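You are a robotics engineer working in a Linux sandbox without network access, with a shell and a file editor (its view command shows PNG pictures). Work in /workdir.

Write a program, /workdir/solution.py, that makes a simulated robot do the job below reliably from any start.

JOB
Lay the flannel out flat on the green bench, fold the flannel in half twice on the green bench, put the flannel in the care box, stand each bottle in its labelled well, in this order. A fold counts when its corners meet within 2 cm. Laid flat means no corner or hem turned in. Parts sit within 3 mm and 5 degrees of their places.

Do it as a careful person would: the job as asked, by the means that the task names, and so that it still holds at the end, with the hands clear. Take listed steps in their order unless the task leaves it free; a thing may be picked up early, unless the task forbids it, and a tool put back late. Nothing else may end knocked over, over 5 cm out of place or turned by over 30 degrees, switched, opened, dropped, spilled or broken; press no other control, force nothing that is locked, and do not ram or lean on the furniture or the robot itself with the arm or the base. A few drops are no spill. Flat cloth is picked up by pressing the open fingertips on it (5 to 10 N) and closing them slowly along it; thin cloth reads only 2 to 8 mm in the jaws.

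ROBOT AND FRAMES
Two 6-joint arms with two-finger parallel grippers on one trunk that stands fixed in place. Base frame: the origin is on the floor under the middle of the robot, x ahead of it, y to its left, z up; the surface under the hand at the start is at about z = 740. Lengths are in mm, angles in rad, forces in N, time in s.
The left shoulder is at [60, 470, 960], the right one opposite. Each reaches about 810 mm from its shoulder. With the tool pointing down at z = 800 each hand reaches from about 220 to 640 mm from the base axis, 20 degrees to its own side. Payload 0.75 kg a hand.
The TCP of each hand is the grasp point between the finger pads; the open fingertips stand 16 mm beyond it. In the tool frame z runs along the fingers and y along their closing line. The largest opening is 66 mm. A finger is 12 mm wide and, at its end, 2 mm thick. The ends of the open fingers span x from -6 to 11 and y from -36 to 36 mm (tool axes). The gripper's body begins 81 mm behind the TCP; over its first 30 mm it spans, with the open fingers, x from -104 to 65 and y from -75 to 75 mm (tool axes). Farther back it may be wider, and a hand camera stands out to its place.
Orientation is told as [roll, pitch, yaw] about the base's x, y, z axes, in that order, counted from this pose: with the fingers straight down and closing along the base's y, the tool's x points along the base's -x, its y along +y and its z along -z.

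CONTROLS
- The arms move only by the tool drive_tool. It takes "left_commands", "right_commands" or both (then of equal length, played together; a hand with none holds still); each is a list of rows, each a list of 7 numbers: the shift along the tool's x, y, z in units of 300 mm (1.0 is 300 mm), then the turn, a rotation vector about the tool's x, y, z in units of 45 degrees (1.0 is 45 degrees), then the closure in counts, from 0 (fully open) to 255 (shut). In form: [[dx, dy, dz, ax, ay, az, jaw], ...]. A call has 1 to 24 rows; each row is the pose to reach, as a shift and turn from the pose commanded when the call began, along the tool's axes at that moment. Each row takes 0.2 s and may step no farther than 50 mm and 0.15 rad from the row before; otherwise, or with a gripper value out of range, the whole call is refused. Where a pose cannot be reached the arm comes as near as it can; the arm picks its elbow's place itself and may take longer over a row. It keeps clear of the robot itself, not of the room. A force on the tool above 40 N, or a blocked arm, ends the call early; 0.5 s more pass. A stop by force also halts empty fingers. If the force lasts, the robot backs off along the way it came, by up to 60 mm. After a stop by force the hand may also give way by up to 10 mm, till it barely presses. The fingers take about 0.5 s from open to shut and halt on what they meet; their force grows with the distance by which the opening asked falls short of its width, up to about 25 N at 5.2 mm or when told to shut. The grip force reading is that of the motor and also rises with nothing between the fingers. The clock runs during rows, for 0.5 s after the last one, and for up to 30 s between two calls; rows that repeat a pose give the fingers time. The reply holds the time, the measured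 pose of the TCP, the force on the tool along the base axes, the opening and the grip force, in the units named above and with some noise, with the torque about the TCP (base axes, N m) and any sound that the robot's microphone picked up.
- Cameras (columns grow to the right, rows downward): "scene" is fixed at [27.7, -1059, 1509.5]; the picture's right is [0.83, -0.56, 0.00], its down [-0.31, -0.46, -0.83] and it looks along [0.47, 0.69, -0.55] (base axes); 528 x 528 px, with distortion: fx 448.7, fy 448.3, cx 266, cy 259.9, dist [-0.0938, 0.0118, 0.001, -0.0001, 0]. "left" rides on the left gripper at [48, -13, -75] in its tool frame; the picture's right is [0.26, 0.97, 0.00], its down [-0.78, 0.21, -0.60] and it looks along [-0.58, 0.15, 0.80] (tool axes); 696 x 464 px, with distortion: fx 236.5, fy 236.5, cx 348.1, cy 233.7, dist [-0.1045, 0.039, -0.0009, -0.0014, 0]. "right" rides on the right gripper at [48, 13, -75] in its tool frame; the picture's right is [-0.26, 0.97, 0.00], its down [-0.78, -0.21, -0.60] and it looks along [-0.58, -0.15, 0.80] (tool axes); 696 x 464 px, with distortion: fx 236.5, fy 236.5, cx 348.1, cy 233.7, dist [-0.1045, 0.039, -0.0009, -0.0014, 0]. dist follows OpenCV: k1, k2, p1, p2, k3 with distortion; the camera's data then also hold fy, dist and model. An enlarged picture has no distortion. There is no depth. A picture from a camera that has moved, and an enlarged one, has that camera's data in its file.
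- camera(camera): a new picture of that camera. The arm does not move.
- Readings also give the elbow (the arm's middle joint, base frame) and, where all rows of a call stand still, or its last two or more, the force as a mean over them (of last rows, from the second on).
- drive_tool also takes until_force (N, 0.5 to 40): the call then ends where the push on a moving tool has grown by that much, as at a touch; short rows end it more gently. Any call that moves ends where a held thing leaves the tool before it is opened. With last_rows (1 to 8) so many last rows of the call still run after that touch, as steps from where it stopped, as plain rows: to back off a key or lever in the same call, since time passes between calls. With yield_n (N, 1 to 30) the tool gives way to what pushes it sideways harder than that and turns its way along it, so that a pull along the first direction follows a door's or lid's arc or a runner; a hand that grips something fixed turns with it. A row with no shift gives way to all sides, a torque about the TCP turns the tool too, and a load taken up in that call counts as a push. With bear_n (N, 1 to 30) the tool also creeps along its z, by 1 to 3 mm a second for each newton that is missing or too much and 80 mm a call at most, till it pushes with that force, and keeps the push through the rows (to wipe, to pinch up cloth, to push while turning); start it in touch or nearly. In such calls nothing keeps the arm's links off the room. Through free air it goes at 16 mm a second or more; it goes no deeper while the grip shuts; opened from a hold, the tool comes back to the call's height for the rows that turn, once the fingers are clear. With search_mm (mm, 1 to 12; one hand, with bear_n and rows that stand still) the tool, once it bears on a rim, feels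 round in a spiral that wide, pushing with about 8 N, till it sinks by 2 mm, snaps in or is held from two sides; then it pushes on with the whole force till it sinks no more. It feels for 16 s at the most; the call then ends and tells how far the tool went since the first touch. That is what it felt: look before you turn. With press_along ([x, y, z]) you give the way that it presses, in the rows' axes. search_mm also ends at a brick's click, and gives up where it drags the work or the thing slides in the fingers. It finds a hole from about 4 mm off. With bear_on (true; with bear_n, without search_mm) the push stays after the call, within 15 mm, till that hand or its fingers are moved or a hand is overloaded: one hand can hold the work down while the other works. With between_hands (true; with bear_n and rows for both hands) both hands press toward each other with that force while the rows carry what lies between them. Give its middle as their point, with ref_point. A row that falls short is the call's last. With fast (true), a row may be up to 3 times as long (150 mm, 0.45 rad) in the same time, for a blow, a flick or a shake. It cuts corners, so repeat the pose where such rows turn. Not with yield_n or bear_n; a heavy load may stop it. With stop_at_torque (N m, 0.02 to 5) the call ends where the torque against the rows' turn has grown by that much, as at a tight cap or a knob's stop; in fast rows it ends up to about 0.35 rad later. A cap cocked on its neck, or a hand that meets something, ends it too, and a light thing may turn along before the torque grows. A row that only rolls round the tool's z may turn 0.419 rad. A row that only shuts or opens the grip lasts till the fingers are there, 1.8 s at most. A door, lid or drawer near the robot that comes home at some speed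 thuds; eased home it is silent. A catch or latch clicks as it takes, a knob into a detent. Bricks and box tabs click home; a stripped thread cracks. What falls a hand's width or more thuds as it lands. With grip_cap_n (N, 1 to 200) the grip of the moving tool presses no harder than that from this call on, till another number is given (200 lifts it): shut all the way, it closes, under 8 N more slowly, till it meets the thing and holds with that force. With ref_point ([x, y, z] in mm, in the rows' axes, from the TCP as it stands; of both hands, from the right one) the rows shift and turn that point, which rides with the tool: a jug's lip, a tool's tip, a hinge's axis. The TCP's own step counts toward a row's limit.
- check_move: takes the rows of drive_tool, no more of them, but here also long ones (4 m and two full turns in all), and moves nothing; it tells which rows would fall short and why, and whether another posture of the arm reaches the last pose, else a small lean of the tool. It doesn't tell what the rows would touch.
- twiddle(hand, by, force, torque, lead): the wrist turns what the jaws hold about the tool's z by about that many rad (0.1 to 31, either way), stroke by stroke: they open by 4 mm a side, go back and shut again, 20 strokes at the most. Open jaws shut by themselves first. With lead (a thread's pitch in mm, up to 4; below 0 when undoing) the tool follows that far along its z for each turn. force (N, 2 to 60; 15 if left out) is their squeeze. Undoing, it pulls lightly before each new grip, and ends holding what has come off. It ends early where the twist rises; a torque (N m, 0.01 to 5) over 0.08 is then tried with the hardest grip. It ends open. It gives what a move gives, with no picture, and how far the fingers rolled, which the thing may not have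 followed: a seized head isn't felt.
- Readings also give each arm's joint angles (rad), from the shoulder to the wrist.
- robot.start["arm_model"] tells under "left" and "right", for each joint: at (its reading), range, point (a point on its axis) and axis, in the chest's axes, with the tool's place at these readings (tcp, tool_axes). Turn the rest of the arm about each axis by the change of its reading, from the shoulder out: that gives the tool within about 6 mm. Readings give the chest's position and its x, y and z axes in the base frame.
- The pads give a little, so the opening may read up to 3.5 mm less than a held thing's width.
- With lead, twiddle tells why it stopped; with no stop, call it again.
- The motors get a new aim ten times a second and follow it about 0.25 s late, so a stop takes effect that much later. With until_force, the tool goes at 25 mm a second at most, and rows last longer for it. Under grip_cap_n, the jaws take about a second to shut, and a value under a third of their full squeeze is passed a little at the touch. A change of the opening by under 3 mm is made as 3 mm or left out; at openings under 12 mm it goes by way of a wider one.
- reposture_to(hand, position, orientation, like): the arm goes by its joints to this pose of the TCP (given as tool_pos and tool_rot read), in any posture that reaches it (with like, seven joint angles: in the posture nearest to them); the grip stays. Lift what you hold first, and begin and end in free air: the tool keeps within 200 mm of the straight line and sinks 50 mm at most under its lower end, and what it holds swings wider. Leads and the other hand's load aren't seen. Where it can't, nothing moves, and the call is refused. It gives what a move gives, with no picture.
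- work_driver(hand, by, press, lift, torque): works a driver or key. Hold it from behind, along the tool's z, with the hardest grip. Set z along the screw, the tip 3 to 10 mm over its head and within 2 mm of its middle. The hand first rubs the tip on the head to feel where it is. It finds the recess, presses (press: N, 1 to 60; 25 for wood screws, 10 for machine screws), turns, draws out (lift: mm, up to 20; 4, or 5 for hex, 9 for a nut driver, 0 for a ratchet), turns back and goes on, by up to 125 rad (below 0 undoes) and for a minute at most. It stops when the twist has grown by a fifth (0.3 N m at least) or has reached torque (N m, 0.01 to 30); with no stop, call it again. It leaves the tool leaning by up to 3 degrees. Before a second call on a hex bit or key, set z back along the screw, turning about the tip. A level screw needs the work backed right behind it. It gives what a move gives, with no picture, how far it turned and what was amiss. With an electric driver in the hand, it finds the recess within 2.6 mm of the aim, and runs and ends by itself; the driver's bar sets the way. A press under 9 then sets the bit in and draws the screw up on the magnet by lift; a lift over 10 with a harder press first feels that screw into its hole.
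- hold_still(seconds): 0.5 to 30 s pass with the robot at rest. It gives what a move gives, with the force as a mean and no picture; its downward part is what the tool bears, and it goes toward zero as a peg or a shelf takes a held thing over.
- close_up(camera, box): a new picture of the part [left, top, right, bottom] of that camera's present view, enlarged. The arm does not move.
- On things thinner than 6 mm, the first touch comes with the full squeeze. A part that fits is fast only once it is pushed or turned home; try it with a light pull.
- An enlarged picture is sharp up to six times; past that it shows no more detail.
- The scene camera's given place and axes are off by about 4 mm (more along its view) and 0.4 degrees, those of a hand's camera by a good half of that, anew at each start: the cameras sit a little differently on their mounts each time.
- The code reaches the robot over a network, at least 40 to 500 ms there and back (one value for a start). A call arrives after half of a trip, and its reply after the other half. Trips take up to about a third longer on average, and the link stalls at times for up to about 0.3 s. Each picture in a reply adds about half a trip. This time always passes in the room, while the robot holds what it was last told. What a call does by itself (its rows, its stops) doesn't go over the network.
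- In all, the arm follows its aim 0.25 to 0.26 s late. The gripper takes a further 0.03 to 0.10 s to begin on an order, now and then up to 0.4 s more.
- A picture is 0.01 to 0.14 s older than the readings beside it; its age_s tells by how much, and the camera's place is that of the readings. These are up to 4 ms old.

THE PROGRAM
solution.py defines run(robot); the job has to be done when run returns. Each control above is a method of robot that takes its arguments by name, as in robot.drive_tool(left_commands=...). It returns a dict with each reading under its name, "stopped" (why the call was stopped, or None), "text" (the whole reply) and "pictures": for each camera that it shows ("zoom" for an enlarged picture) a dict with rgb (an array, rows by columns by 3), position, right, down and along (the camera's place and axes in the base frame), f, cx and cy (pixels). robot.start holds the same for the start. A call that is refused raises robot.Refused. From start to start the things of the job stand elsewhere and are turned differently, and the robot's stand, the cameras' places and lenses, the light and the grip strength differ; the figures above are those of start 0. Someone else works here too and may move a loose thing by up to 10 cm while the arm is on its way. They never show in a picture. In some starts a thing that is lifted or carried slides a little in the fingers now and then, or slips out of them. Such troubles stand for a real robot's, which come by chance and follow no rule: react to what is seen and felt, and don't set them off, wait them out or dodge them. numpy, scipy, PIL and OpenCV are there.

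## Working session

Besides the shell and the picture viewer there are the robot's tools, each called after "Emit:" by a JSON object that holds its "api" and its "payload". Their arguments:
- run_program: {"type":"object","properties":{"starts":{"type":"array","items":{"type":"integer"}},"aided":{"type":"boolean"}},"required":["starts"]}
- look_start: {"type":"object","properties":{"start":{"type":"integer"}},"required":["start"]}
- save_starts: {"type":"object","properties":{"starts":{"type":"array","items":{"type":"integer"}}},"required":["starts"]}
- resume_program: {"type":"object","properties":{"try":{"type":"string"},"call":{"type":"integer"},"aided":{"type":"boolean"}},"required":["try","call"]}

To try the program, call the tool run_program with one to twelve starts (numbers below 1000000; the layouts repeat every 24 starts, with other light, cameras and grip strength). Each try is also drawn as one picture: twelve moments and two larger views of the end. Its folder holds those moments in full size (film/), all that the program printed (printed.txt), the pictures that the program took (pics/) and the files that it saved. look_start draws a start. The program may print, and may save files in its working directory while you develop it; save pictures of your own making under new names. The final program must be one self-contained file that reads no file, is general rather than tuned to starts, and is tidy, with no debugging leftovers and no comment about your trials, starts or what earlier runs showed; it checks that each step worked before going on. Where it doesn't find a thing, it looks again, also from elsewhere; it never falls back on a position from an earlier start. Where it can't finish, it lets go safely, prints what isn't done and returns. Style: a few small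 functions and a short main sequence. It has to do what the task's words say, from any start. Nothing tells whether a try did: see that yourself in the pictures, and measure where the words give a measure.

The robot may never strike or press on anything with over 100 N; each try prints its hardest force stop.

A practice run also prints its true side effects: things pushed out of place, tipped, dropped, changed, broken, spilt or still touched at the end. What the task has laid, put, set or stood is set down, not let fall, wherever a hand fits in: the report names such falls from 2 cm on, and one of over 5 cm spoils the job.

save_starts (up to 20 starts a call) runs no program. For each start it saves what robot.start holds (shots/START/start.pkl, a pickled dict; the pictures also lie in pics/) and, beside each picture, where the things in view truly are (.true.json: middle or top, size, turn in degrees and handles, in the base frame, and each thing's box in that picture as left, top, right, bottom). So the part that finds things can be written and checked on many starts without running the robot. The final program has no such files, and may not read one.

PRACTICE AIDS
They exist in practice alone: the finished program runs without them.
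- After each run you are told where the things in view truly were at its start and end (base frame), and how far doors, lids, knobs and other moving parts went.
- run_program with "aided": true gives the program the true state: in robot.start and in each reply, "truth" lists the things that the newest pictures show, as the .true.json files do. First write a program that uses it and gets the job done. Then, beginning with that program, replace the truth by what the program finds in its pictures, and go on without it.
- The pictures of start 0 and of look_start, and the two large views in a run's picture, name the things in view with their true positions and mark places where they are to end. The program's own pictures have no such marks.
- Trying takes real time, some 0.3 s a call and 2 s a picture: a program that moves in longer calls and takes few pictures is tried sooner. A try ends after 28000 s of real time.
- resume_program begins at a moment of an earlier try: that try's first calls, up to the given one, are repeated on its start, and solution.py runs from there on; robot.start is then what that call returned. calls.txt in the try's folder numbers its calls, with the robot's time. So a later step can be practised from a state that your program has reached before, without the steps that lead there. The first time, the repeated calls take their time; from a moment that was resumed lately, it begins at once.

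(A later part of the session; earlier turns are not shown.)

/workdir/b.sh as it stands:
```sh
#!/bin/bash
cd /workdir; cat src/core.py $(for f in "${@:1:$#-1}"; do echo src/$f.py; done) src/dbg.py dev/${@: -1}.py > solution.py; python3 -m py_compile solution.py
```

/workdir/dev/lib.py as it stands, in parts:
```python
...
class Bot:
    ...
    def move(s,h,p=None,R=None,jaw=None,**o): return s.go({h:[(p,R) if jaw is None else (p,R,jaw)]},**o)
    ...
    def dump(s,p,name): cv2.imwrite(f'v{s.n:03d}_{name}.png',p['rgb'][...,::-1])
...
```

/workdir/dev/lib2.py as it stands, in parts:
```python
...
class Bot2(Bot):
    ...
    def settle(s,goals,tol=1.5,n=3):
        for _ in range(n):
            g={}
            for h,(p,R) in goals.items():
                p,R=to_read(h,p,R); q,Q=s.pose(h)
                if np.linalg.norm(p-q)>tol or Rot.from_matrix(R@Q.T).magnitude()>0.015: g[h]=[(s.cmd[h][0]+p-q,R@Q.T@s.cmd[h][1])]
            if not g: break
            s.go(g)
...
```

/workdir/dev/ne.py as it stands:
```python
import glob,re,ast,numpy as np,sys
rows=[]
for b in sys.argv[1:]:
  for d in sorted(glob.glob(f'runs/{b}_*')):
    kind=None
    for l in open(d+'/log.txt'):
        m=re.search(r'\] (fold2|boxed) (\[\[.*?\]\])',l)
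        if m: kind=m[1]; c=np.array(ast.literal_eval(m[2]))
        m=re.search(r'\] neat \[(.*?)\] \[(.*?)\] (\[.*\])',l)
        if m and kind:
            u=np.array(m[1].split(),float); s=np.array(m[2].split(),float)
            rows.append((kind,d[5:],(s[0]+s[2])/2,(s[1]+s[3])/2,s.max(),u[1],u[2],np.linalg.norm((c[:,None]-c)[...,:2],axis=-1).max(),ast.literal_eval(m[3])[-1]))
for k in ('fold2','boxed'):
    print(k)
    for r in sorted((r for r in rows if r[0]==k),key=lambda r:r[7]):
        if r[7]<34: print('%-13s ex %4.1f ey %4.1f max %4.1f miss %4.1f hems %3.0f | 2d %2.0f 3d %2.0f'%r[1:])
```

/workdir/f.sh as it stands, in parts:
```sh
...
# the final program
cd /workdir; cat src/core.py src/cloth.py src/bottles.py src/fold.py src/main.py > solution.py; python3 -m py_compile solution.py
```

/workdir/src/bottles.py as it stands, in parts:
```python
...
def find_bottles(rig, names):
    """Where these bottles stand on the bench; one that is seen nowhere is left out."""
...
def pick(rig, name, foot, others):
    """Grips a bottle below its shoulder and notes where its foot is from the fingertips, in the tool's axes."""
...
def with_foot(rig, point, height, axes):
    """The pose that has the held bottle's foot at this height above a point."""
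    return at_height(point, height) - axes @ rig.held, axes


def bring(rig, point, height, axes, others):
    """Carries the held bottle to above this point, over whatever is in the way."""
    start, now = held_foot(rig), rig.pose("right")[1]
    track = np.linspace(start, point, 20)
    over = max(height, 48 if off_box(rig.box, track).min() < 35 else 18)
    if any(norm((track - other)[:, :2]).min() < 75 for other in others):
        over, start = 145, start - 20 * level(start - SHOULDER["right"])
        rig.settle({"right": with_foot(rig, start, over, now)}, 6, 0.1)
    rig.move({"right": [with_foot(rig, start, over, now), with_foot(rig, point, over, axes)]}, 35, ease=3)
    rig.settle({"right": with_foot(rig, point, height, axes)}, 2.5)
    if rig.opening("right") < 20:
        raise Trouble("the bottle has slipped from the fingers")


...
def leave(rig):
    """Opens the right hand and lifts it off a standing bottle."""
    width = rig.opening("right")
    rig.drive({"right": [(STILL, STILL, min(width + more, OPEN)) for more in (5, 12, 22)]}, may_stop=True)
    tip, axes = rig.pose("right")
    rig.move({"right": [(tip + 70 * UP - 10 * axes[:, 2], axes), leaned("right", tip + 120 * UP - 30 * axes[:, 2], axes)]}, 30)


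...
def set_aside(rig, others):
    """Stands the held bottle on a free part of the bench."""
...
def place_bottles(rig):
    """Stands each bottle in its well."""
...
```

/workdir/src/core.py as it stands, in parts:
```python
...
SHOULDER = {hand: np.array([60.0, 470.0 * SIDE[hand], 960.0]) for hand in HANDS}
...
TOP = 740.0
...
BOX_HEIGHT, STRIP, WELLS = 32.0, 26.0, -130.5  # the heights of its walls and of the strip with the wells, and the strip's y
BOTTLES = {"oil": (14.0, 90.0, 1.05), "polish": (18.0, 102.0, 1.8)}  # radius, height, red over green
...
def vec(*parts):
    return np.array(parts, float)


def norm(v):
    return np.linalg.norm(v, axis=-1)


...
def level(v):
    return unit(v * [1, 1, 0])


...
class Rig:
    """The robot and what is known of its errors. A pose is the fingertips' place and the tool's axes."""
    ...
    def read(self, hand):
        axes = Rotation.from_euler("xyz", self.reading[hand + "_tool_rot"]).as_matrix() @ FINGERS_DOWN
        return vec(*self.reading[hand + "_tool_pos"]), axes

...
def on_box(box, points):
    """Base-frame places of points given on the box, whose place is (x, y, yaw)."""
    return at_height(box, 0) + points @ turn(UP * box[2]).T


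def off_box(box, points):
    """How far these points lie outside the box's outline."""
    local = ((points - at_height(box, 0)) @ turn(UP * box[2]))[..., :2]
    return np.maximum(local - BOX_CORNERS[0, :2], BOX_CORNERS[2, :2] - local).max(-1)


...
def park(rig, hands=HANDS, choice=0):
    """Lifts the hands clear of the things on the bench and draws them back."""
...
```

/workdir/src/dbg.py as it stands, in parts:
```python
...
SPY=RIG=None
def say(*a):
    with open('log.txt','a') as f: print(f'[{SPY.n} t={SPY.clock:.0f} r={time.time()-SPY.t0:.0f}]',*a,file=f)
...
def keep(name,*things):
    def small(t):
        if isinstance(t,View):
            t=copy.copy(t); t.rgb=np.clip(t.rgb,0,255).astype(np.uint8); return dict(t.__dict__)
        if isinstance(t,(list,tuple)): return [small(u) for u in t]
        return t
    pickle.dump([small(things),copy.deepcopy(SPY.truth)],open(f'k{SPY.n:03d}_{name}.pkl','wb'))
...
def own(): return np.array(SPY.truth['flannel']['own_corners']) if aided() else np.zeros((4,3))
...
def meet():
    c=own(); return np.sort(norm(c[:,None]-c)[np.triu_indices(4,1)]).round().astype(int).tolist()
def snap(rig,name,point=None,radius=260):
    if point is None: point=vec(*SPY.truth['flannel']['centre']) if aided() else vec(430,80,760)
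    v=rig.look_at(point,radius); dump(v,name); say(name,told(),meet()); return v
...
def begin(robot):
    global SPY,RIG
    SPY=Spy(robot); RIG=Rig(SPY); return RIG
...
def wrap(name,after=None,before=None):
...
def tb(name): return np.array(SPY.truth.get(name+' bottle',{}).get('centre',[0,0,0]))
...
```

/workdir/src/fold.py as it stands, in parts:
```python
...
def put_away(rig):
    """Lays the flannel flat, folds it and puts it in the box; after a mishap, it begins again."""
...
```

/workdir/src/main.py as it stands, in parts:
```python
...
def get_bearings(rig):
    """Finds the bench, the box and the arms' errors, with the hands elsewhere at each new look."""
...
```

```bash
cd /workdir; diff <(sed -n '/folding the flannel and putting/,/def put_away/p' runs/110_start97/solution.py) <(sed -n '/folding the flannel and putting/,/def put_away/p' src/fold.py) | grep '^[<>]' | cut -c1-190 | head -90; python3 dev/ne.py 101 105 110 | awk '/^fold2|^boxed/{print;next}{e=3.1*($3>$5?$3:$5); m=1.15*$9; h=$11/9; u=e>m?e:m; u=u>h?u:h; printf "%s ex %s ey %s miss %s hems %s u %.0f | %s %s\n",$1,$3,$5,$9,$11,u,$14,$16}' | head -64
```

```text
> def lengths(sheet):
>     """The cloth's size from near to far and from right to left."""
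>     return sides(sheet.corners()).reshape(2, 2).mean(0)
> 
> 
< def first_fold(rig, sheet, length):
> def first_fold(rig, sheet):
<     middle, half, hang = (rig.tip("left") + rig.tip("right")) / 2, norm(across) / 2 + 1.5, length / 2 - 19
>     middle, half, hang = (rig.tip("left") + rig.tip("right")) / 2, norm(across) / 2 + 1.5, lengths(sheet)[0] / 2 - 19
<     travel = 2 * (corners[:2].mean(0) - start) @ way - width - 4
>     travel = 2 * (corners[:2].mean(0) - start) @ way - width - 6
<     """How much the stack is larger than a quarter of the flannel, lacks of its corners and shows of hems inside them."""
>     """About how far apart the corners lie, going by the stack's excess size, the corners it lacks and hems inside it."""
<     return vec((sides(corners) - np.tile(size, 2) / 2).max(), stack.missing(corners).max(), hems)
< 
< 
< def check_folds(stack, size):
<     if (unevenness(stack, size) > [20, 24, 150]).any():
<         raise Trouble("the flannel is not folded evenly")
>     return max(3.1 * (lengths(stack) - size / 2).max(), 1.15 * stack.missing(corners).max(), hems / 9)
<     """How far the top layer's corner, which the shadows of its hems show, lies from the corners that stand out under it."""
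>     """How far apart the layers' corners lie: those that stand out, and the top one, which the shadows of its hems show."""
<     cloth = largest_part(opened(is_orange(rgb, view.gain), 2))
>     cloth = largest_part(opened(is_orange(cv2.GaussianBlur(rgb, (0, 0), 0.8), view.gain), 1))
<     if len(top) == 0:
>     pointed = cloth & (cv2.filter2D(1.0 * cloth, -1, disc(7) / disc(7).sum()) < 0.43) & (norm(points - corner) < 32)
>     if len(top) == 0 or not pointed.any():
<     ways = turn(np.outer([-0.6, 0, 0.6], UP)) @ outward
<     return norm(points[cloth][(points[cloth] @ ways.T).argmax(0)] - top[(top @ outward).argmax()] - 4 * outward).max()
>     tips = np.vstack([points[pointed], top[(top @ outward).argmax()] + 4 * outward])
>     return norm(tips[:, None] - tips).max()
> 
> 
> def tolerance(rig):
>     """How far apart the corners may seem to lie for the stack to go to the box; the margin shrinks as time runs out."""
>     return np.interp(rig.reading["clock"], [0, 0.8 * PATIENCE, PATIENCE], [MEET - 3, MEET, MEET + 6])
> 
> 
> def check_folds(stack, size, limit):
>     if unevenness(stack, size) > limit:
>         raise Trouble("the flannel is not folded evenly")
< def fold(rig, sheet, size):
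> def fold(rig, sheet):
<     first_fold(rig, sheet, size[0])
>     first_fold(rig, sheet)
<     second_fold(rig, size[1])
>     second_fold(rig, lengths(sheet)[1])
<     check_folds(stack, size)
>     check_folds(stack, lengths(sheet), tolerance(rig))
<     rig.move({"right": [pose(70, 62, 0.95), pose(10, 55, 0.9), pose(-27, 45, 0.85), pose(-47, 24, 0.8)]}, 14, ease=5)
>     rig.move({"right": [pose(70, 62, 0.95), pose(10, 55, 0.9), pose(-36, 46, 0.82), pose(-58, 24, 0.72)]}, 14, ease=5)
<     rig.move({"right": [pose(-84, 58, 0.8), pose(-94, 130, 0.4)]}, 12)
>     rig.move({"right": [pose(-92, 62, 0.72), pose(-100, 130, 0.4)]}, 12)
< def stow(rig, point, size, limit):
> def stow(rig, point, size):
<     check_corners(rig, "left", stack, 55, limit)
>     check_corners(rig, "left", stack, 55, tolerance(rig))
<     stack = from_overhead(rig, "right", on_box(rig.box, STILL), boxed=True)
>     stack, limit = from_overhead(rig, "right", on_box(rig.box, STILL), boxed=True), min(tolerance(rig) + 1, MEET)
<     check_folds(stack, size)
<     check_corners(rig, "right", stack, 15, limit)
>     check_folds(stack, size + 4, limit)  # it lies a little looser in the box
>     check_corners(rig, "right", stack, 25, limit)
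fold2
105_start86 ex 0.2 ey -0.4 miss 6.3 hems 0 u 7 | 4 22
101_start80 ex 3.5 ey 1.4 miss 6.9 hems 0 u 11 | 7 9
105_start95 ex 2.2 ey 0.5 miss 8.6 hems 0 u 10 | 8 12
110_start96 ex 5.0 ey 2.5 miss 5.2 hems 0 u 16 | 8 12
101_start76 ex 3.5 ey -0.9 miss 5.3 hems 0 u 11 | 8 10
110_start105 ex 0.8 ey 0.9 miss 6.2 hems 0 u 7 | 9 9
101_start73 ex 1.8 ey 0.1 miss 5.5 hems 0 u 6 | 9 10
110_start99 ex 3.1 ey 1.3 miss 8.5 hems 0 u 10 | 9 9
105_start84 ex 3.0 ey 5.0 miss 6.7 hems 5 u 16 | 10 13
105_start88 ex 4.0 ey 4.2 miss 11.0 hems 0 u 13 | 11 23
110_start106 ex 3.6 ey 1.2 miss 12.1 hems 0 u 14 | 11 19
110_start97 ex 2.4 ey -0.6 miss 7.2 hems 0 u 8 | 11 11
101_start75 ex 2.1 ey 0.5 miss 5.6 hems 0 u 7 | 11 16
110_start102 ex -1.0 ey 0.7 miss 6.1 hems 92 u 10 | 11 12
105_start85 ex 3.7 ey 0.8 miss 8.3 hems 45 u 11 | 11 12
105_start91 ex 3.9 ey 3.7 miss 13.8 hems 0 u 16 | 13 13
110_start97 ex 0.5 ey -0.3 miss 5.9 hems 0 u 7 | 13 13
101_start83 ex 1.6 ey -0.3 miss 5.7 hems 0 u 7 | 13 15
110_start101 ex 1.6 ey 1.6 miss 5.3 hems 0 u 6 | 13 19
105_start92 ex 2.7 ey 3.2 miss 8.9 hems 0 u 10 | 13 21
101_start77 ex 2.0 ey -0.6 miss 5.5 hems 0 u 6 | 14 18
110_start107 ex 4.0 ey 1.4 miss 6.1 hems 0 u 12 | 14 23
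110_start104 ex 3.1 ey 4.2 miss 6.7 hems 0 u 13 | 16 21
101_start82 ex 2.5 ey 0.4 miss 6.5 hems 94 u 10 | 16 19
105_start87 ex 3.2 ey 4.7 miss 14.9 hems 0 u 17 | 16 17
101_start78 ex 1.7 ey -0.5 miss 6.8 hems 54 u 8 | 16 26
105_start94 ex 2.8 ey 2.2 miss 10.7 hems 0 u 12 | 17 17
110_start96 ex 5.3 ey 4.8 miss 11.4 hems 0 u 16 | 18 20
110_start98 ex 5.9 ey 7.3 miss 16.6 hems 5 u 23 | 18 18
110_start98 ex 6.7 ey 4.0 miss 19.9 hems 0 u 23 | 18 18
101_start72 ex 9.5 ey 3.2 miss 16.0 hems 0 u 29 | 18 19
110_start103 ex 0.5 ey 0.2 miss 6.0 hems 0 u 7 | 19 38
105_start89 ex 5.0 ey 4.6 miss 11.6 hems 0 u 16 | 21 21
110_start103 ex -0.7 ey 4.1 miss 6.0 hems 43 u 13 | 22 22
110_start104 ex 3.6 ey 5.5 miss 10.7 hems 133 u 17 | 22 25
110_start100 ex 2.0 ey 6.0 miss 7.5 hems 0 u 19 | 24 24
101_start73 ex 1.2 ey 0.5 miss 6.2 hems 32 u 7 | 24 26
110_start98 ex 4.2 ey 7.5 miss 15.6 hems 0 u 23 | 27 27
boxed
101_start76 ex -1.1 ey 1.5 miss 10.2 hems 0 u 12 | 6 11
110_start104 ex 0.9 ey 6.1 miss 10.7 hems 0 u 19 | 6 17
101_start80 ex 2.0 ey 2.9 miss 10.2 hems 0 u 12 | 7 9
110_start106 ex 1.8 ey 2.0 miss 10.5 hems 0 u 12 | 8 20
110_start96 ex 3.6 ey 4.0 miss 9.7 hems 0 u 12 | 10 13
110_start105 ex -1.0 ey 3.2 miss 9.9 hems 0 u 11 | 10 11
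110_start99 ex 3.0 ey 2.5 miss 10.8 hems 0 u 12 | 11 16
101_start75 ex 0.4 ey 2.2 miss 9.8 hems 0 u 11 | 11 16
110_start97 ex -0.6 ey 4.1 miss 10.2 hems 0 u 13 | 13 13
110_start100 ex 2.0 ey 5.5 miss 11.1 hems 0 u 17 | 14 22
110_start107 ex 5.3 ey 2.5 miss 9.9 hems 0 u 16 | 15 18
110_start102 ex -1.9 ey 3.5 miss 10.3 hems 0 u 12 | 15 16
101_start72 ex 7.0 ey 5.5 miss 13.1 hems 0 u 22 | 15 16
110_start103 ex -0.9 ey 3.2 miss 10.8 hems 0 u 12 | 16 23
101_start78 ex 1.1 ey 2.2 miss 10.9 hems 0 u 13 | 18 25
101_start77 ex -0.8 ey 1.5 miss 10.9 hems 0 u 13 | 20 21
101_start82 ex -0.2 ey 4.8 miss 9.6 hems 192 u 21 | 21 23
101_start73 ex -1.8 ey 3.1 miss 26.8 hems 0 u 31 | 21 22
110_start101 ex -1.2 ey 3.7 miss 9.8 hems 55 u 11 | 21 21
110_start98 ex 6.1 ey 4.7 miss 18.1 hems 0 u 21 | 22 23
101_start83 ex 4.1 ey 2.7 miss 12.9 hems 0 u 15 | 24 25
101_start73 ex 6.6 ey 2.9 miss 14.7 hems 0 u 20 | 28 29
```

```bash
cd /workdir; python3 - <<'E'
p='src/bottles.py'; s=open(p).read()
old=s[s.index("    over = max(height, 48 if"):s.index("    rig.move({\"right\": [with_foot(rig, start, over, now), with_foot(rig, point, over, axes)]}")]
new='''    over = max(height, BOX_HEIGHT + 30 if off_box(rig.box, track).min() < 35 and norm(track[-1] - start) > 90 else 18)
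    if any(norm((track - other)[:, :2]).min() < 75 for other in others):
        over, start = 145, start - 20 * level(start - SHOULDER["right"])
    if over > start[2] - TOP + 25:
        rig.settle({"right": with_foot(rig, start, over, now)}, 6, 0.1)
'''
s=s.replace(old,new)
s=s.replace("BOX_HEIGHT + 30 if off_box(rig.box, track).min() < 35 and norm(track[-1] - start) > 90 else 18)","BOX_HEIGHT + 28 if off_box(rig.box, track).min() < 35 else 18)")
open(p,'w').write(s)
E
sed -n '/^def bring/,/^def lower/p' src/bottles.py
cat > dev/w6.py <<'E'
LIMIT=1560
class Abort(Exception): pass
_drive=Rig.drive
def _d(s,*a,**k):
    if time.time()-SPY.t0>LIMIT: raise Abort()
    return _drive(s,*a,**k)
Rig.drive=_d
wrap('fit_bottle',lambda r,view,name,guess,whole=True: (keep('fit',[view],name,guess,whole),dump(view,'fit')) if r[1]<.7 else None)
wrap('press_corner',None,lambda rig,s: say('unpressed',(own()[:,2]-TOP).round(),meet()))
wrap('bring',lambda r,rig,*a: say('brought',tb('oil'),tb('polish'),SPY.truth.get('care box',{}).get('top')))
def run(robot):
    rig=begin(robot); get_bearings(rig)
    try:
        if norm(tb('polish')[:2]-[581,-433])<8:
            feet=find_bottles(rig,BOTTLES)
            try: pick(rig,'polish',feet['polish'],[feet['oil']]); set_aside(rig,[feet['oil']])
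            except Trouble: leave(rig)
        put_away(rig); say('AWAY',meet())
        place_bottles(rig); say('BOTTLES')
        park(rig); snap(rig,'end',on_box(rig.box,vec(0,-20,30)),190)
    except (Trouble,Abort): pass
E
./b.sh cloth bottles fold main w6
```

```text
def bring(rig, point, height, axes, others):
    """Carries the held bottle to above this point, over whatever is in the way."""
    start, now = held_foot(rig), rig.pose("right")[1]
    track = np.linspace(start, point, 20)
    over = max(height, BOX_HEIGHT + 28 if off_box(rig.box, track).min() < 35 else 18)
    if any(norm((track - other)[:, :2]).min() < 75 for other in others):
        over, start = 145, start - 20 * level(start - SHOULDER["right"])
    if over > start[2] - TOP + 25:
        rig.settle({"right": with_foot(rig, start, over, now)}, 6, 0.1)
    rig.move({"right": [with_foot(rig, start, over, now), with_foot(rig, point, over, axes)]}, 35, ease=3)
    rig.settle({"right": with_foot(rig, point, height, axes)}, 2.5)
    if rig.opening("right") < 20:
        raise Trouble("the bottle has slipped from the fingers")


def lower(rig, point, floor, axes):
```

```bash
cd /workdir; python3 - <<'E'
p='src/bottles.py'; s=open(p).read()
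s=s.replace('''    if over > start[2] - TOP + 25:
        rig.settle(''','''    if over > start[2] - TOP + 25:
        rig.move({"right": [with_foot(rig, start, over, now)]}, 35)
        rig.settle(''')
open(p,'w').write(s)
E
./b.sh cloth bottles fold main w6
```

```text
(no output)
```

Emit:
{"api": "run_program", "payload": {"starts": [108,109,110,111,114,116,112,113,117,133,134,138], "aided": true}}

```text
start 108: the program ran to its end; ended at 379 s after 273 calls; force stops 0; side effects: ck flannel is still touched; picture: runs/117_start108/film.png
truly, at the start (base frame, mm): flannel middle [478.0, 189.0, 765.0], its own corners [[521.0, 176.0, 741.0], [460.0, 90.0, 741.0], [436.0, 146.0, 742.0], [483.0, 332.0, 741.0]], 24% lying open; green bench top [498.0, -80.0, 740.0], turned -90.0 degrees; care box top [368.0, -344.0, 744.0], turned -90.0 degrees; polish bottle middle [622.0, -233.0, 791.0], turned 86.0 degrees; oil bottle middle [704.0, -268.0, 785.0], turned 151.0 degrees; saddle middle [408.0, -880.0, 747.0], turned -95.0 degrees; height wheel middle [363.0, -945.0, 744.0], turned -90.0 degrees; saddle middle [458.0, -880.0, 747.0], turned -91.0 degrees; saddle middle [508.0, -880.0, 747.0], turned -87.0 degrees; tailpiece middle [473.0, -935.0, 747.0], turned -92.0 degrees; saddle middle [558.0, -880.0, 747.0], turned -83.0 degrees; bridge bar middle [473.0, -995.0, 745.0], turned -88.0 degrees
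truly, at the end (base frame, mm): flannel middle [380.0, 35.0, 748.0], its own corners [[444.0, 184.0, 741.0], [457.0, -108.0, 742.0], [455.0, -111.0, 741.0], [440.0, 187.0, 741.0]], 46% lying open; green bench top [498.0, -80.0, 740.0], turned -90.0 degrees; care box top [368.0, -344.0, 744.0], turned -90.0 degrees; polish bottle middle [548.0, -447.0, 791.0], turned 66.0 degrees; oil bottle middle [543.0, -535.0, 785.0], turned 160.0 degrees; blue plug middle [416.0, 590.0, 747.0], turned -90.0 degrees; blue lead middle [299.0, 650.0, 743.0]

start 109: the program ran to its end; ended at 333 s after 209 calls; force stops 0; side effects: none; picture: runs/117_start109/film.png
truly, at the start (base frame, mm): flannel middle [464.0, 234.0, 765.0], its own corners [[506.0, 218.0, 741.0], [471.0, 122.0, 749.0], [418.0, 205.0, 741.0], [458.0, 384.0, 756.0]], 23% lying open; green bench top [498.0, -80.0, 740.0], turned -90.0 degrees; care box top [368.0, -344.0, 744.0], turned -90.0 degrees; polish bottle middle [613.0, -206.0, 791.0], turned -37.0 degrees; oil bottle middle [668.0, -443.0, 785.0], turned -127.0 degrees; saddle middle [408.0, -880.0, 747.0], turned -95.0 degrees; height wheel middle [363.0, -945.0, 744.0], turned -90.0 degrees; saddle middle [458.0, -880.0, 747.0], turned -91.0 degrees; saddle middle [508.0, -880.0, 747.0], turned -87.0 degrees; tailpiece middle [473.0, -935.0, 747.0], turned -92.0 degrees; saddle middle [558.0, -880.0, 747.0], turned -83.0 degrees; bridge bar middle [473.0, -995.0, 745.0], turned -88.0 degrees
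truly, at the end (base frame, mm): flannel middle [476.0, 8.0, 743.0], its own corners [[625.0, -131.0, 742.0], [345.0, -147.0, 741.0], [331.0, 160.0, 749.0], [621.0, 153.0, 742.0]], 92% lying open; green bench top [498.0, -80.0, 740.0], turned -90.0 degrees; polish bottle middle [547.0, -445.0, 791.0], turned -58.0 degrees; oil bottle middle [668.0, -443.0, 785.0], turned -127.0 degrees; care box middle [368.0, -370.0, 756.0], turned -90.0 degrees

start 110: the program ran to its end; ended at 343 s after 233 calls; force stops 0; side effects: ck flannel is still touched; picture: runs/117_start110/film.png
truly, at the start (base frame, mm): flannel middle [449.0, 288.0, 760.0], its own corners [[500.0, 277.0, 741.0], [446.0, 199.0, 741.0], [367.0, 279.0, 749.0], [436.0, 430.0, 741.0]], 23% lying open; green bench top [548.0, 20.0, 740.0], turned -90.0 degrees; care box top [418.0, -244.0, 744.0], turned -90.0 degrees; polish bottle middle [581.0, -433.0, 791.0], turned -155.0 degrees; oil bottle middle [648.0, -292.0, 785.0], turned 88.0 degrees; saddle middle [458.0, -780.0, 747.0], turned -95.0 degrees; height wheel middle [413.0, -845.0, 744.0], turned -90.0 degrees; saddle middle [508.0, -780.0, 747.0], turned -91.0 degrees; tailpiece middle [523.0, -835.0, 747.0], turned -92.0 degrees; saddle middle [558.0, -780.0, 747.0], turned -87.0 degrees; bridge bar middle [523.0, -895.0, 745.0], turned -88.0 degrees; saddle middle [608.0, -780.0, 747.0], turned -83.0 degrees; wooden thumb rest middle [628.0, -865.0, 748.0], turned -90.0 degrees
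truly, at the end (base frame, mm): flannel middle [416.0, 57.0, 744.0], its own corners [[540.0, -70.0, 742.0], [340.0, -63.0, 767.0], [344.0, 215.0, 747.0], [545.0, 177.0, 741.0]], 77% lying open; green bench top [548.0, 20.0, 740.0], turned -90.0 degrees; care box top [418.0, -244.0, 744.0], turned -90.0 degrees; polish bottle middle [599.0, -458.0, 791.0], turned -157.0 degrees; oil bottle middle [648.0, -292.0, 785.0], turned 88.0 degrees; care box middle [418.0, -270.0, 756.0], turned -90.0 degrees

start 111: the program ran to its end; ended at 369 s after 229 calls; force stops 0; side effects: ck flannel is still touched; picture: runs/117_start111/film.png
truly, at the start (base frame, mm): flannel middle [359.0, 308.0, 767.0], its own corners [[405.0, 288.0, 741.0], [361.0, 200.0, 741.0], [317.0, 288.0, 741.0], [342.0, 450.0, 767.0]], 20% lying open; green bench top [498.0, 20.0, 740.0], turned -90.0 degrees; care box top [368.0, -244.0, 744.0], turned -90.0 degrees; polish bottle middle [571.0, -374.0, 791.0], turned 156.0 degrees; oil bottle middle [582.0, -58.0, 785.0], turned 55.0 degrees; care box middle [368.0, -270.0, 756.0], turned -90.0 degrees
truly, at the end (base frame, mm): flannel middle [410.0, 62.0, 742.0], its own corners [[569.0, 202.0, 741.0], [539.0, -76.0, 741.0], [257.0, -61.0, 741.0], [269.0, 199.0, 741.0]], 94% lying open; green bench top [498.0, 20.0, 740.0], turned -90.0 degrees; care box top [368.0, -244.0, 744.0], turned -90.0 degrees; polish bottle middle [571.0, -374.0, 791.0], turned 156.0 degrees; oil bottle middle [540.0, -453.0, 785.0], turned 18.0 degrees; care box middle [368.0, -270.0, 756.0], turned -90.0 degrees

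start 114: the program ran to its end; ended at 392 s after 240 calls; force stops 0; side effects: ck flannel is still touched; picture: runs/117_start114/film.png
truly, at the start (base frame, mm): flannel middle [461.0, 294.0, 762.0], its own corners [[525.0, 290.0, 741.0], [500.0, 189.0, 743.0], [392.0, 263.0, 745.0], [475.0, 431.0, 741.0]], 25% lying open; green bench top [598.0, 20.0, 740.0], turned -90.0 degrees; care box top [468.0, -244.0, 744.0], turned -90.0 degrees; polish bottle middle [680.0, -194.0, 791.0], turned -58.0 degrees; oil bottle middle [502.0, -76.0, 785.0], turned -84.0 degrees; saddle middle [508.0, -780.0, 747.0], turned -95.0 degrees; height wheel middle [463.0, -845.0, 744.0], turned -90.0 degrees; saddle middle [558.0, -780.0, 747.0], turned -91.0 degrees; tailpiece middle [573.0, -835.0, 747.0], turned -92.0 degrees; saddle middle [608.0, -780.0, 747.0], turned -87.0 degrees; bridge bar middle [573.0, -895.0, 745.0], turned -88.0 degrees; saddle middle [658.0, -780.0, 747.0], turned -83.0 degrees; wooden thumb rest middle [678.0, -865.0, 748.0], turned -90.0 degrees
truly, at the end (base frame, mm): flannel middle [522.0, 106.0, 742.0], its own corners [[663.0, -43.0, 741.0], [371.0, -39.0, 741.0], [380.0, 225.0, 741.0], [653.0, 246.0, 741.0]], 94% lying open; green bench top [598.0, 20.0, 740.0], turned -90.0 degrees; care box top [466.0, -255.0, 744.0], turned -91.0 degrees; polish bottle middle [645.0, -366.0, 791.0], turned -72.0 degrees; oil bottle middle [648.0, -456.0, 785.0], turned -124.0 degrees; care box middle [466.0, -281.0, 756.0], turned -91.0 degrees

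start 116: the program ran to its end; ended at 310 s after 202 calls; force stops 0; side effects: ck flannel is still touched; picture: runs/117_start116/film.png
truly, at the start (base frame, mm): flannel middle [374.0, 155.0, 759.0], its own corners [[452.0, 127.0, 741.0], [391.0, 50.0, 742.0], [314.0, 143.0, 741.0], [475.0, 264.0, 748.0]], 30% lying open; green bench top [498.0, -80.0, 740.0], turned -90.0 degrees; care box top [368.0, -344.0, 744.0], turned -90.0 degrees; polish bottle middle [747.0, -300.0, 791.0], turned -159.0 degrees; oil bottle middle [559.0, -325.0, 785.0], turned -60.0 degrees; saddle middle [408.0, -880.0, 747.0], turned -95.0 degrees; height wheel middle [363.0, -945.0, 744.0], turned -90.0 degrees; saddle middle [458.0, -880.0, 747.0], turned -91.0 degrees; saddle middle [508.0, -880.0, 747.0], turned -87.0 degrees; tailpiece middle [473.0, -935.0, 747.0], turned -92.0 degrees; saddle middle [558.0, -880.0, 747.0], turned -83.0 degrees; bridge bar middle [473.0, -995.0, 745.0], turned -88.0 degrees
truly, at the end (base frame, mm): flannel middle [391.0, 37.0, 746.0], its own corners [[460.0, 184.0, 753.0], [458.0, -103.0, 741.0], [455.0, -112.0, 741.0], [462.0, 183.0, 750.0]], 50% lying open; green bench top [498.0, -80.0, 740.0], turned -90.0 degrees; care box top [368.0, -344.0, 744.0], turned -90.0 degrees; polish bottle middle [543.0, -452.0, 791.0], turned -119.0 degrees; oil bottle middle [559.0, -325.0, 785.0], turned -60.0 degrees; care box middle [368.0, -370.0, 756.0], turned -90.0 degrees; blue plug middle [416.0, 590.0, 747.0], turned -90.0 degrees

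start 112: the program ran to its end; ended at 325 s after 208 calls; force stops 0; side effects: ck flannel is still touched; picture: runs/117_start112/film.png
truly, at the start (base frame, mm): flannel middle [432.0, 366.0, 761.0], its own corners [[471.0, 359.0, 741.0], [432.0, 270.0, 745.0], [371.0, 322.0, 747.0], [386.0, 498.0, 741.0]], 23% lying open; green bench top [498.0, 20.0, 740.0], turned -90.0 degrees; care box top [368.0, -244.0, 744.0], turned -90.0 degrees; polish bottle middle [532.0, -155.0, 791.0], turned -52.0 degrees; oil bottle middle [616.0, -323.0, 785.0], turned 44.0 degrees; saddle middle [408.0, -780.0, 747.0], turned -95.0 degrees; saddle middle [458.0, -780.0, 747.0], turned -91.0 degrees; height wheel middle [363.0, -845.0, 744.0], turned -90.0 degrees; saddle middle [508.0, -780.0, 747.0], turned -87.0 degrees; tailpiece middle [473.0, -835.0, 747.0], turned -92.0 degrees; saddle middle [558.0, -780.0, 747.0], turned -83.0 degrees; bridge bar middle [473.0, -895.0, 745.0], turned -88.0 degrees; wooden thumb rest middle [578.0, -865.0, 748.0], turned -90.0 degrees
truly, at the end (base frame, mm): flannel middle [378.0, 61.0, 748.0], its own corners [[446.0, -93.0, 741.0], [449.0, -92.0, 753.0], [440.0, 222.0, 741.0], [434.0, 222.0, 741.0]], 47% lying open; green bench top [498.0, 20.0, 740.0], turned -90.0 degrees; care box top [368.0, -244.0, 744.0], turned -90.0 degrees; polish bottle middle [555.0, -455.0, 791.0], turned -83.0 degrees; oil bottle middle [616.0, -323.0, 785.0], turned 44.0 degrees; blue plug middle [416.0, 690.0, 747.0], turned -90.0 degrees; blue lead middle [299.0, 750.0, 743.0]

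start 113: the program ran to its end; ended at 368 s after 222 calls; force stops 0; side effects: ck flannel is still touched; picture: runs/117_start113/film.png
truly, at the start (base frame, mm): flannel middle [385.0, 196.0, 764.0], its own corners [[425.0, 187.0, 741.0], [365.0, 105.0, 741.0], [322.0, 176.0, 741.0], [371.0, 345.0, 755.0]], 22% lying open; green bench top [498.0, -80.0, 740.0], turned -90.0 degrees; care box top [368.0, -344.0, 744.0], turned -90.0 degrees; polish bottle middle [663.0, -259.0, 791.0], turned -25.0 degrees; oil bottle middle [545.0, -346.0, 785.0], turned -8.0 degrees; care box middle [368.0, -370.0, 756.0], turned -90.0 degrees
truly, at the end (base frame, mm): flannel middle [469.0, 15.0, 743.0], its own corners [[609.0, -129.0, 741.0], [353.0, -150.0, 741.0], [329.0, 164.0, 747.0], [587.0, 182.0, 741.0]], 89% lying open; green bench top [498.0, -80.0, 740.0], turned -90.0 degrees; care box top [368.0, -344.0, 744.0], turned -90.0 degrees; polish bottle middle [543.0, -452.0, 791.0], turned -42.0 degrees; oil bottle middle [545.0, -346.0, 785.0], turned -8.0 degrees; care box middle [368.0, -370.0, 756.0], turned -90.0 degrees; blue plug middle [416.0, 590.0, 747.0], turned -90.0 degrees

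start 117: the program ran to its end; ended at 349 s after 230 calls; force stops 0; side effects: none; picture: runs/117_start117/film.png
truly, at the start (base frame, mm): flannel middle [438.0, 212.0, 766.0], its own corners [[482.0, 210.0, 741.0], [453.0, 115.0, 741.0], [422.0, 167.0, 743.0], [412.0, 361.0, 748.0]], 23% lying open; green bench top [548.0, -30.0, 740.0], turned -90.0 degrees; care box top [418.0, -294.0, 744.0], turned -90.0 degrees; polish bottle middle [650.0, -289.0, 791.0], turned 113.0 degrees; oil bottle middle [662.0, -366.0, 785.0], turned -59.0 degrees; saddle middle [458.0, -830.0, 747.0], turned -95.0 degrees; saddle middle [508.0, -830.0, 747.0], turned -91.0 degrees; tailpiece middle [523.0, -885.0, 747.0], turned -92.0 degrees; saddle middle [558.0, -830.0, 747.0], turned -87.0 degrees; bridge bar middle [523.0, -945.0, 745.0], turned -88.0 degrees; saddle middle [608.0, -830.0, 747.0], turned -83.0 degrees; wooden thumb rest middle [628.0, -915.0, 748.0], turned -90.0 degrees
truly, at the end (base frame, mm): flannel middle [498.0, 6.0, 743.0], its own corners [[594.0, -120.0, 748.0], [434.0, -114.0, 743.0], [353.0, 149.0, 756.0], [617.0, 163.0, 741.0]], 90% lying open; green bench top [548.0, -30.0, 740.0], turned -90.0 degrees; care box top [418.0, -294.0, 744.0], turned -90.0 degrees; polish bottle middle [636.0, -299.0, 791.0], turned 113.0 degrees; oil bottle middle [662.0, -366.0, 785.0], turned -59.0 degrees; care box middle [418.0, -320.0, 756.0], turned -90.0 degrees

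start 133: the program ran to its end; ended at 334 s after 209 calls; force stops 0; side effects: ck flannel is still touched; picture: runs/117_start133/film.png
truly, at the start (base frame, mm): flannel middle [464.0, 235.0, 765.0], its own corners [[505.0, 218.0, 741.0], [471.0, 122.0, 749.0], [418.0, 205.0, 741.0], [458.0, 384.0, 756.0]], 23% lying open; green bench top [498.0, -80.0, 740.0], turned -90.0 degrees; care box top [368.0, -344.0, 744.0], turned -90.0 degrees; polish bottle middle [613.0, -206.0, 791.0], turned -36.0 degrees; oil bottle middle [668.0, -443.0, 785.0], turned -127.0 degrees; saddle middle [408.0, -880.0, 747.0], turned -95.0 degrees; height wheel middle [363.0, -945.0, 744.0], turned -90.0 degrees; saddle middle [458.0, -880.0, 747.0], turned -91.0 degrees; saddle middle [508.0, -880.0, 747.0], turned -87.0 degrees; tailpiece middle [473.0, -935.0, 747.0], turned -92.0 degrees; saddle middle [558.0, -880.0, 747.0], turned -83.0 degrees; bridge bar middle [473.0, -995.0, 745.0], turned -88.0 degrees
truly, at the end (base frame, mm): flannel middle [388.0, 36.0, 758.0], its own corners [[455.0, 181.0, 749.0], [455.0, -99.0, 749.0], [457.0, -105.0, 741.0], [443.0, 184.0, 741.0]], 42% lying open; green bench top [498.0, -80.0, 740.0], turned -90.0 degrees; care box top [368.0, -344.0, 744.0], turned -90.0 degrees; polish bottle middle [546.0, -449.0, 791.0], turned -60.0 degrees; oil bottle middle [668.0, -443.0, 785.0], turned -127.0 degrees; blue plug middle [416.0, 590.0, 747.0], turned -90.0 degrees

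start 134: the program ran to its end; ended at 343 s after 195 calls; force stops 0; side effects: none; picture: runs/117_start134/film.png
truly, at the start (base frame, mm): flannel middle [449.0, 288.0, 760.0], its own corners [[500.0, 277.0, 741.0], [446.0, 199.0, 741.0], [367.0, 279.0, 749.0], [436.0, 430.0, 741.0]], 23% lying open; green bench top [548.0, 20.0, 740.0], turned -90.0 degrees; care box top [418.0, -244.0, 744.0], turned -90.0 degrees; polish bottle middle [581.0, -433.0, 791.0], turned -155.0 degrees; oil bottle middle [648.0, -292.0, 785.0], turned 88.0 degrees; saddle middle [458.0, -780.0, 747.0], turned -95.0 degrees; height wheel middle [413.0, -845.0, 744.0], turned -90.0 degrees; saddle middle [508.0, -780.0, 747.0], turned -91.0 degrees; tailpiece middle [523.0, -835.0, 747.0], turned -92.0 degrees; saddle middle [558.0, -780.0, 747.0], turned -87.0 degrees; bridge bar middle [523.0, -895.0, 745.0], turned -88.0 degrees; saddle middle [608.0, -780.0, 747.0], turned -83.0 degrees; wooden thumb rest middle [628.0, -865.0, 748.0], turned -90.0 degrees
truly, at the end (base frame, mm): flannel middle [478.0, 49.0, 743.0], its own corners [[613.0, 206.0, 743.0], [339.0, 198.0, 741.0], [336.0, -111.0, 741.0], [586.0, -52.0, 773.0]], 91% lying open; green bench top [548.0, 20.0, 740.0], turned -90.0 degrees; care box top [418.0, -244.0, 744.0], turned -90.0 degrees; polish bottle middle [596.0, -450.0, 791.0], turned -157.0 degrees; oil bottle middle [648.0, -292.0, 785.0], turned 88.0 degrees; care box middle [418.0, -270.0, 756.0], turned -90.0 degrees

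start 138: the program ran to its end; ended at 353 s after 225 calls; force stops 0; side effects: ck flannel is still touched; picture: runs/117_start138/film.png
truly, at the start (base frame, mm): flannel middle [461.0, 294.0, 762.0], its own corners [[525.0, 290.0, 741.0], [500.0, 189.0, 743.0], [392.0, 263.0, 745.0], [476.0, 431.0, 741.0]], 25% lying open; green bench top [598.0, 20.0, 740.0], turned -90.0 degrees; care box top [468.0, -244.0, 744.0], turned -90.0 degrees; polish bottle middle [680.0, -195.0, 791.0], turned -58.0 degrees; oil bottle middle [502.0, -76.0, 785.0], turned -84.0 degrees; saddle middle [508.0, -780.0, 747.0], turned -95.0 degrees; height wheel middle [463.0, -845.0, 744.0], turned -90.0 degrees; saddle middle [558.0, -780.0, 747.0], turned -91.0 degrees; tailpiece middle [573.0, -835.0, 747.0], turned -92.0 degrees; saddle middle [608.0, -780.0, 747.0], turned -87.0 degrees; bridge bar middle [573.0, -895.0, 745.0], turned -88.0 degrees; saddle middle [658.0, -780.0, 747.0], turned -83.0 degrees; wooden thumb rest middle [678.0, -865.0, 748.0], turned -90.0 degrees
truly, at the end (base frame, mm): flannel middle [436.0, 91.0, 743.0], its own corners [[598.0, -37.0, 741.0], [331.0, -58.0, 741.0], [392.0, 230.0, 741.0], [506.0, 248.0, 741.0]], 77% lying open; green bench top [598.0, 20.0, 740.0], turned -90.0 degrees; care box top [468.0, -244.0, 744.0], turned -90.0 degrees; polish bottle middle [643.0, -359.0, 791.0], turned -71.0 degrees; oil bottle middle [645.0, -448.0, 785.0], turned -123.0 degrees; care box middle [468.0, -270.0, 756.0], turned -90.0 degrees
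```

```bash
cd /workdir; nproc; uptime; for d in runs/110_start9[678] runs/117_start1{08,14,38}; do echo $d $(grep -o 't=[0-9]* r=[0-9]*' $d/log.txt | awk 'NR%14==1' | tr '\n' ';' | cut -c1-260); done; grep -h -E "fit |bottles|brought|TROUBLE|picked|box " runs/117_start110/log.txt runs/117_start134/log.txt runs/117_start114/log.txt runs/117_start117/log.txt| cut -c1-150; ls runs/117_start110 | grep fit
```

```text
2
 09:37:47 up 39 min,  0 users,  load average: 0.09, 0.07, 0.08
runs/110_start96 t=67 r=61;t=164 r=277;t=255 r=488;t=326 r=618;t=437 r=835;t=563 r=1011;t=653 r=1167;t=727 r=1286;t=778 r=1333;t=822 r=1370;
runs/110_start97 t=72 r=62;t=157 r=204;t=304 r=534;t=411 r=722;t=486 r=858;t=608 r=1101;t=725 r=1276;t=836 r=1447;t=883 r=1508;t=953 r=1563;
runs/110_start98 t=80 r=67;t=200 r=315;t=328 r=545;t=462 r=782;t=552 r=928;t=663 r=1089;t=823 r=1286;t=903 r=1416;t=1023 r=1631;t=1123 r=1786;t=1229 r=1944;t=1312 r=2059;t=1434 r=2357;t=1538 r=2624;t=1665 r=2915;t=1730 r=3023;t=1790 r=3067;
runs/117_start108 t=64 r=126;t=117 r=239;t=214 r=842;t=349 r=1379;
runs/117_start114 t=74 r=131;t=147 r=299;t=254 r=943;t=388 r=1538;
runs/117_start138 t=70 r=135;t=139 r=277;t=247 r=854;
[61 t=67 r=137] bottles {'oil': ([650.0, -285.0], 7), 'polish': ([587.0, -429.0], 7)}
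[63 t=70 r=143] fit polish err [0.7 7.6] moved [-5.   3.2] contrast 0.93 True
[65 t=71 r=147] fit polish err [0.3 7.3] moved [-0.4 -0.4] contrast 0.96 True
[70 t=76 r=159] fit polish err [-0.   7.8] moved [-0.4  1.5] contrast 0.86 False
[70 t=76 r=159] picked polish held [-1.3  1.9 47.1] tilt 0.01 gap 34.6
[72 t=79 r=163] brought [ 648. -292.  785.] [ 595. -457.  802.] [418.0, -244.0, 744.0]
[86 t=91 r=190] bottles {'oil': ([650.0, -285.0], 7), 'polish': ([605.0, -453.0], 7)}
[61 t=91 r=169] bottles {'oil': ([650.0, -293.0], 2), 'polish': ([587.0, -431.0], 6)}
[63 t=95 r=175] fit polish err [-2.8 -1.5] moved [-8.5 -3.5] contrast 0.88 True
[65 t=97 r=180] fit polish err [-2.7 -1.4] moved [0.1 0.1] contrast 0.96 True
[70 t=104 r=194] fit polish err [-2.5 -1.2] moved [0.2 1.2] contrast 0.92 False
[70 t=104 r=194] picked polish held [-0.4  1.7 48.5] tilt 0.00 gap 34.8
[72 t=108 r=199] brought [ 648. -292.  785.] [ 596. -450.  802.] [418.0, -244.0, 744.0]
[84 t=121 r=232] bottles {'oil': ([650.0, -293.0], 2), 'polish': ([602.0, -449.0], 5)}
[61 t=78 r=147] bottles {'oil': ([498.0, -70.0], 6), 'polish': ([675.0, -187.0], 8)}
[63 t=81 r=154] fit oil err [-5.2  3.8] moved [-1.5 -1.9] contrast 0.84 True
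[65 t=83 r=158] fit oil err [-5.3  3.9] moved [-0.2  0.1] contrast 0.88 True
[71 t=90 r=172] fit oil err [-5.1  4. ] moved [0.3 1.1] contrast 0.86 False
[71 t=90 r=172] picked oil held [ 4.3  0.2 31.8] tilt 0.15 gap 26.6
[79 t=102 r=197] brought [ 643. -457.  793.] [ 680. -194.  791.] [468.0, -244.0, 744.0]
[95 t=119 r=236] bottles {'oil': ([642.0, -451.0], 7), 'polish': ([675.0, -187.0], 8)}
[97 t=122 r=243] fit polish err [-4.8  4.3] moved [-0.1 -2.4] contrast 0.88 True
[99 t=124 r=248] fit polish err [-4.8  4.4] moved [0.  0.1] contrast 0.95 True
[107 t=134 r=267] fit polish err [-4.5  4.3] moved [ 1.3 -0.1] contrast 1.00 False
[107 t=134 r=267] picked polish held [36.8 -0.4 37.9] tilt 0.60 gap 34.9
[109 t=138 r=276] brought [ 648. -456.  785.] [ 643. -366.  801.] [468.0, -244.0, 744.0]
[127 t=157 r=321] bottles {'oil': ([642.0, -451.0], 7), 'polish': ([642.0, -358.0], 8)}
[61 t=69 r=137] bottles {'oil': ([660.0, -367.0], 2), 'polish': ([648.0, -286.0], 3)}
[63 t=72 r=143] fit polish err [-4.6 -1.2] moved [-2.4 -4.1] contrast 0.90 True
[65 t=73 r=147] fit polish err [-5.  -1.1] moved [-0.3  0.1] contrast 0.95 True
[71 t=80 r=159] fit polish err [-3.7 -1. ] moved [2.2 0.1] contrast 1.00 False
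[71 t=80 r=159] picked polish held [14.   0.3 44.7] tilt 0.28 gap 34.8
[72 t=82 r=163] TROUBLE stopped in row 5 (right hand): the held thing left the tool; the commanded pose is now the measured one
[115 t=140 r=288] bottles {'oil': ([660.0, -367.0], 2), 'polish': ([636.0, -298.0], 0)}
```

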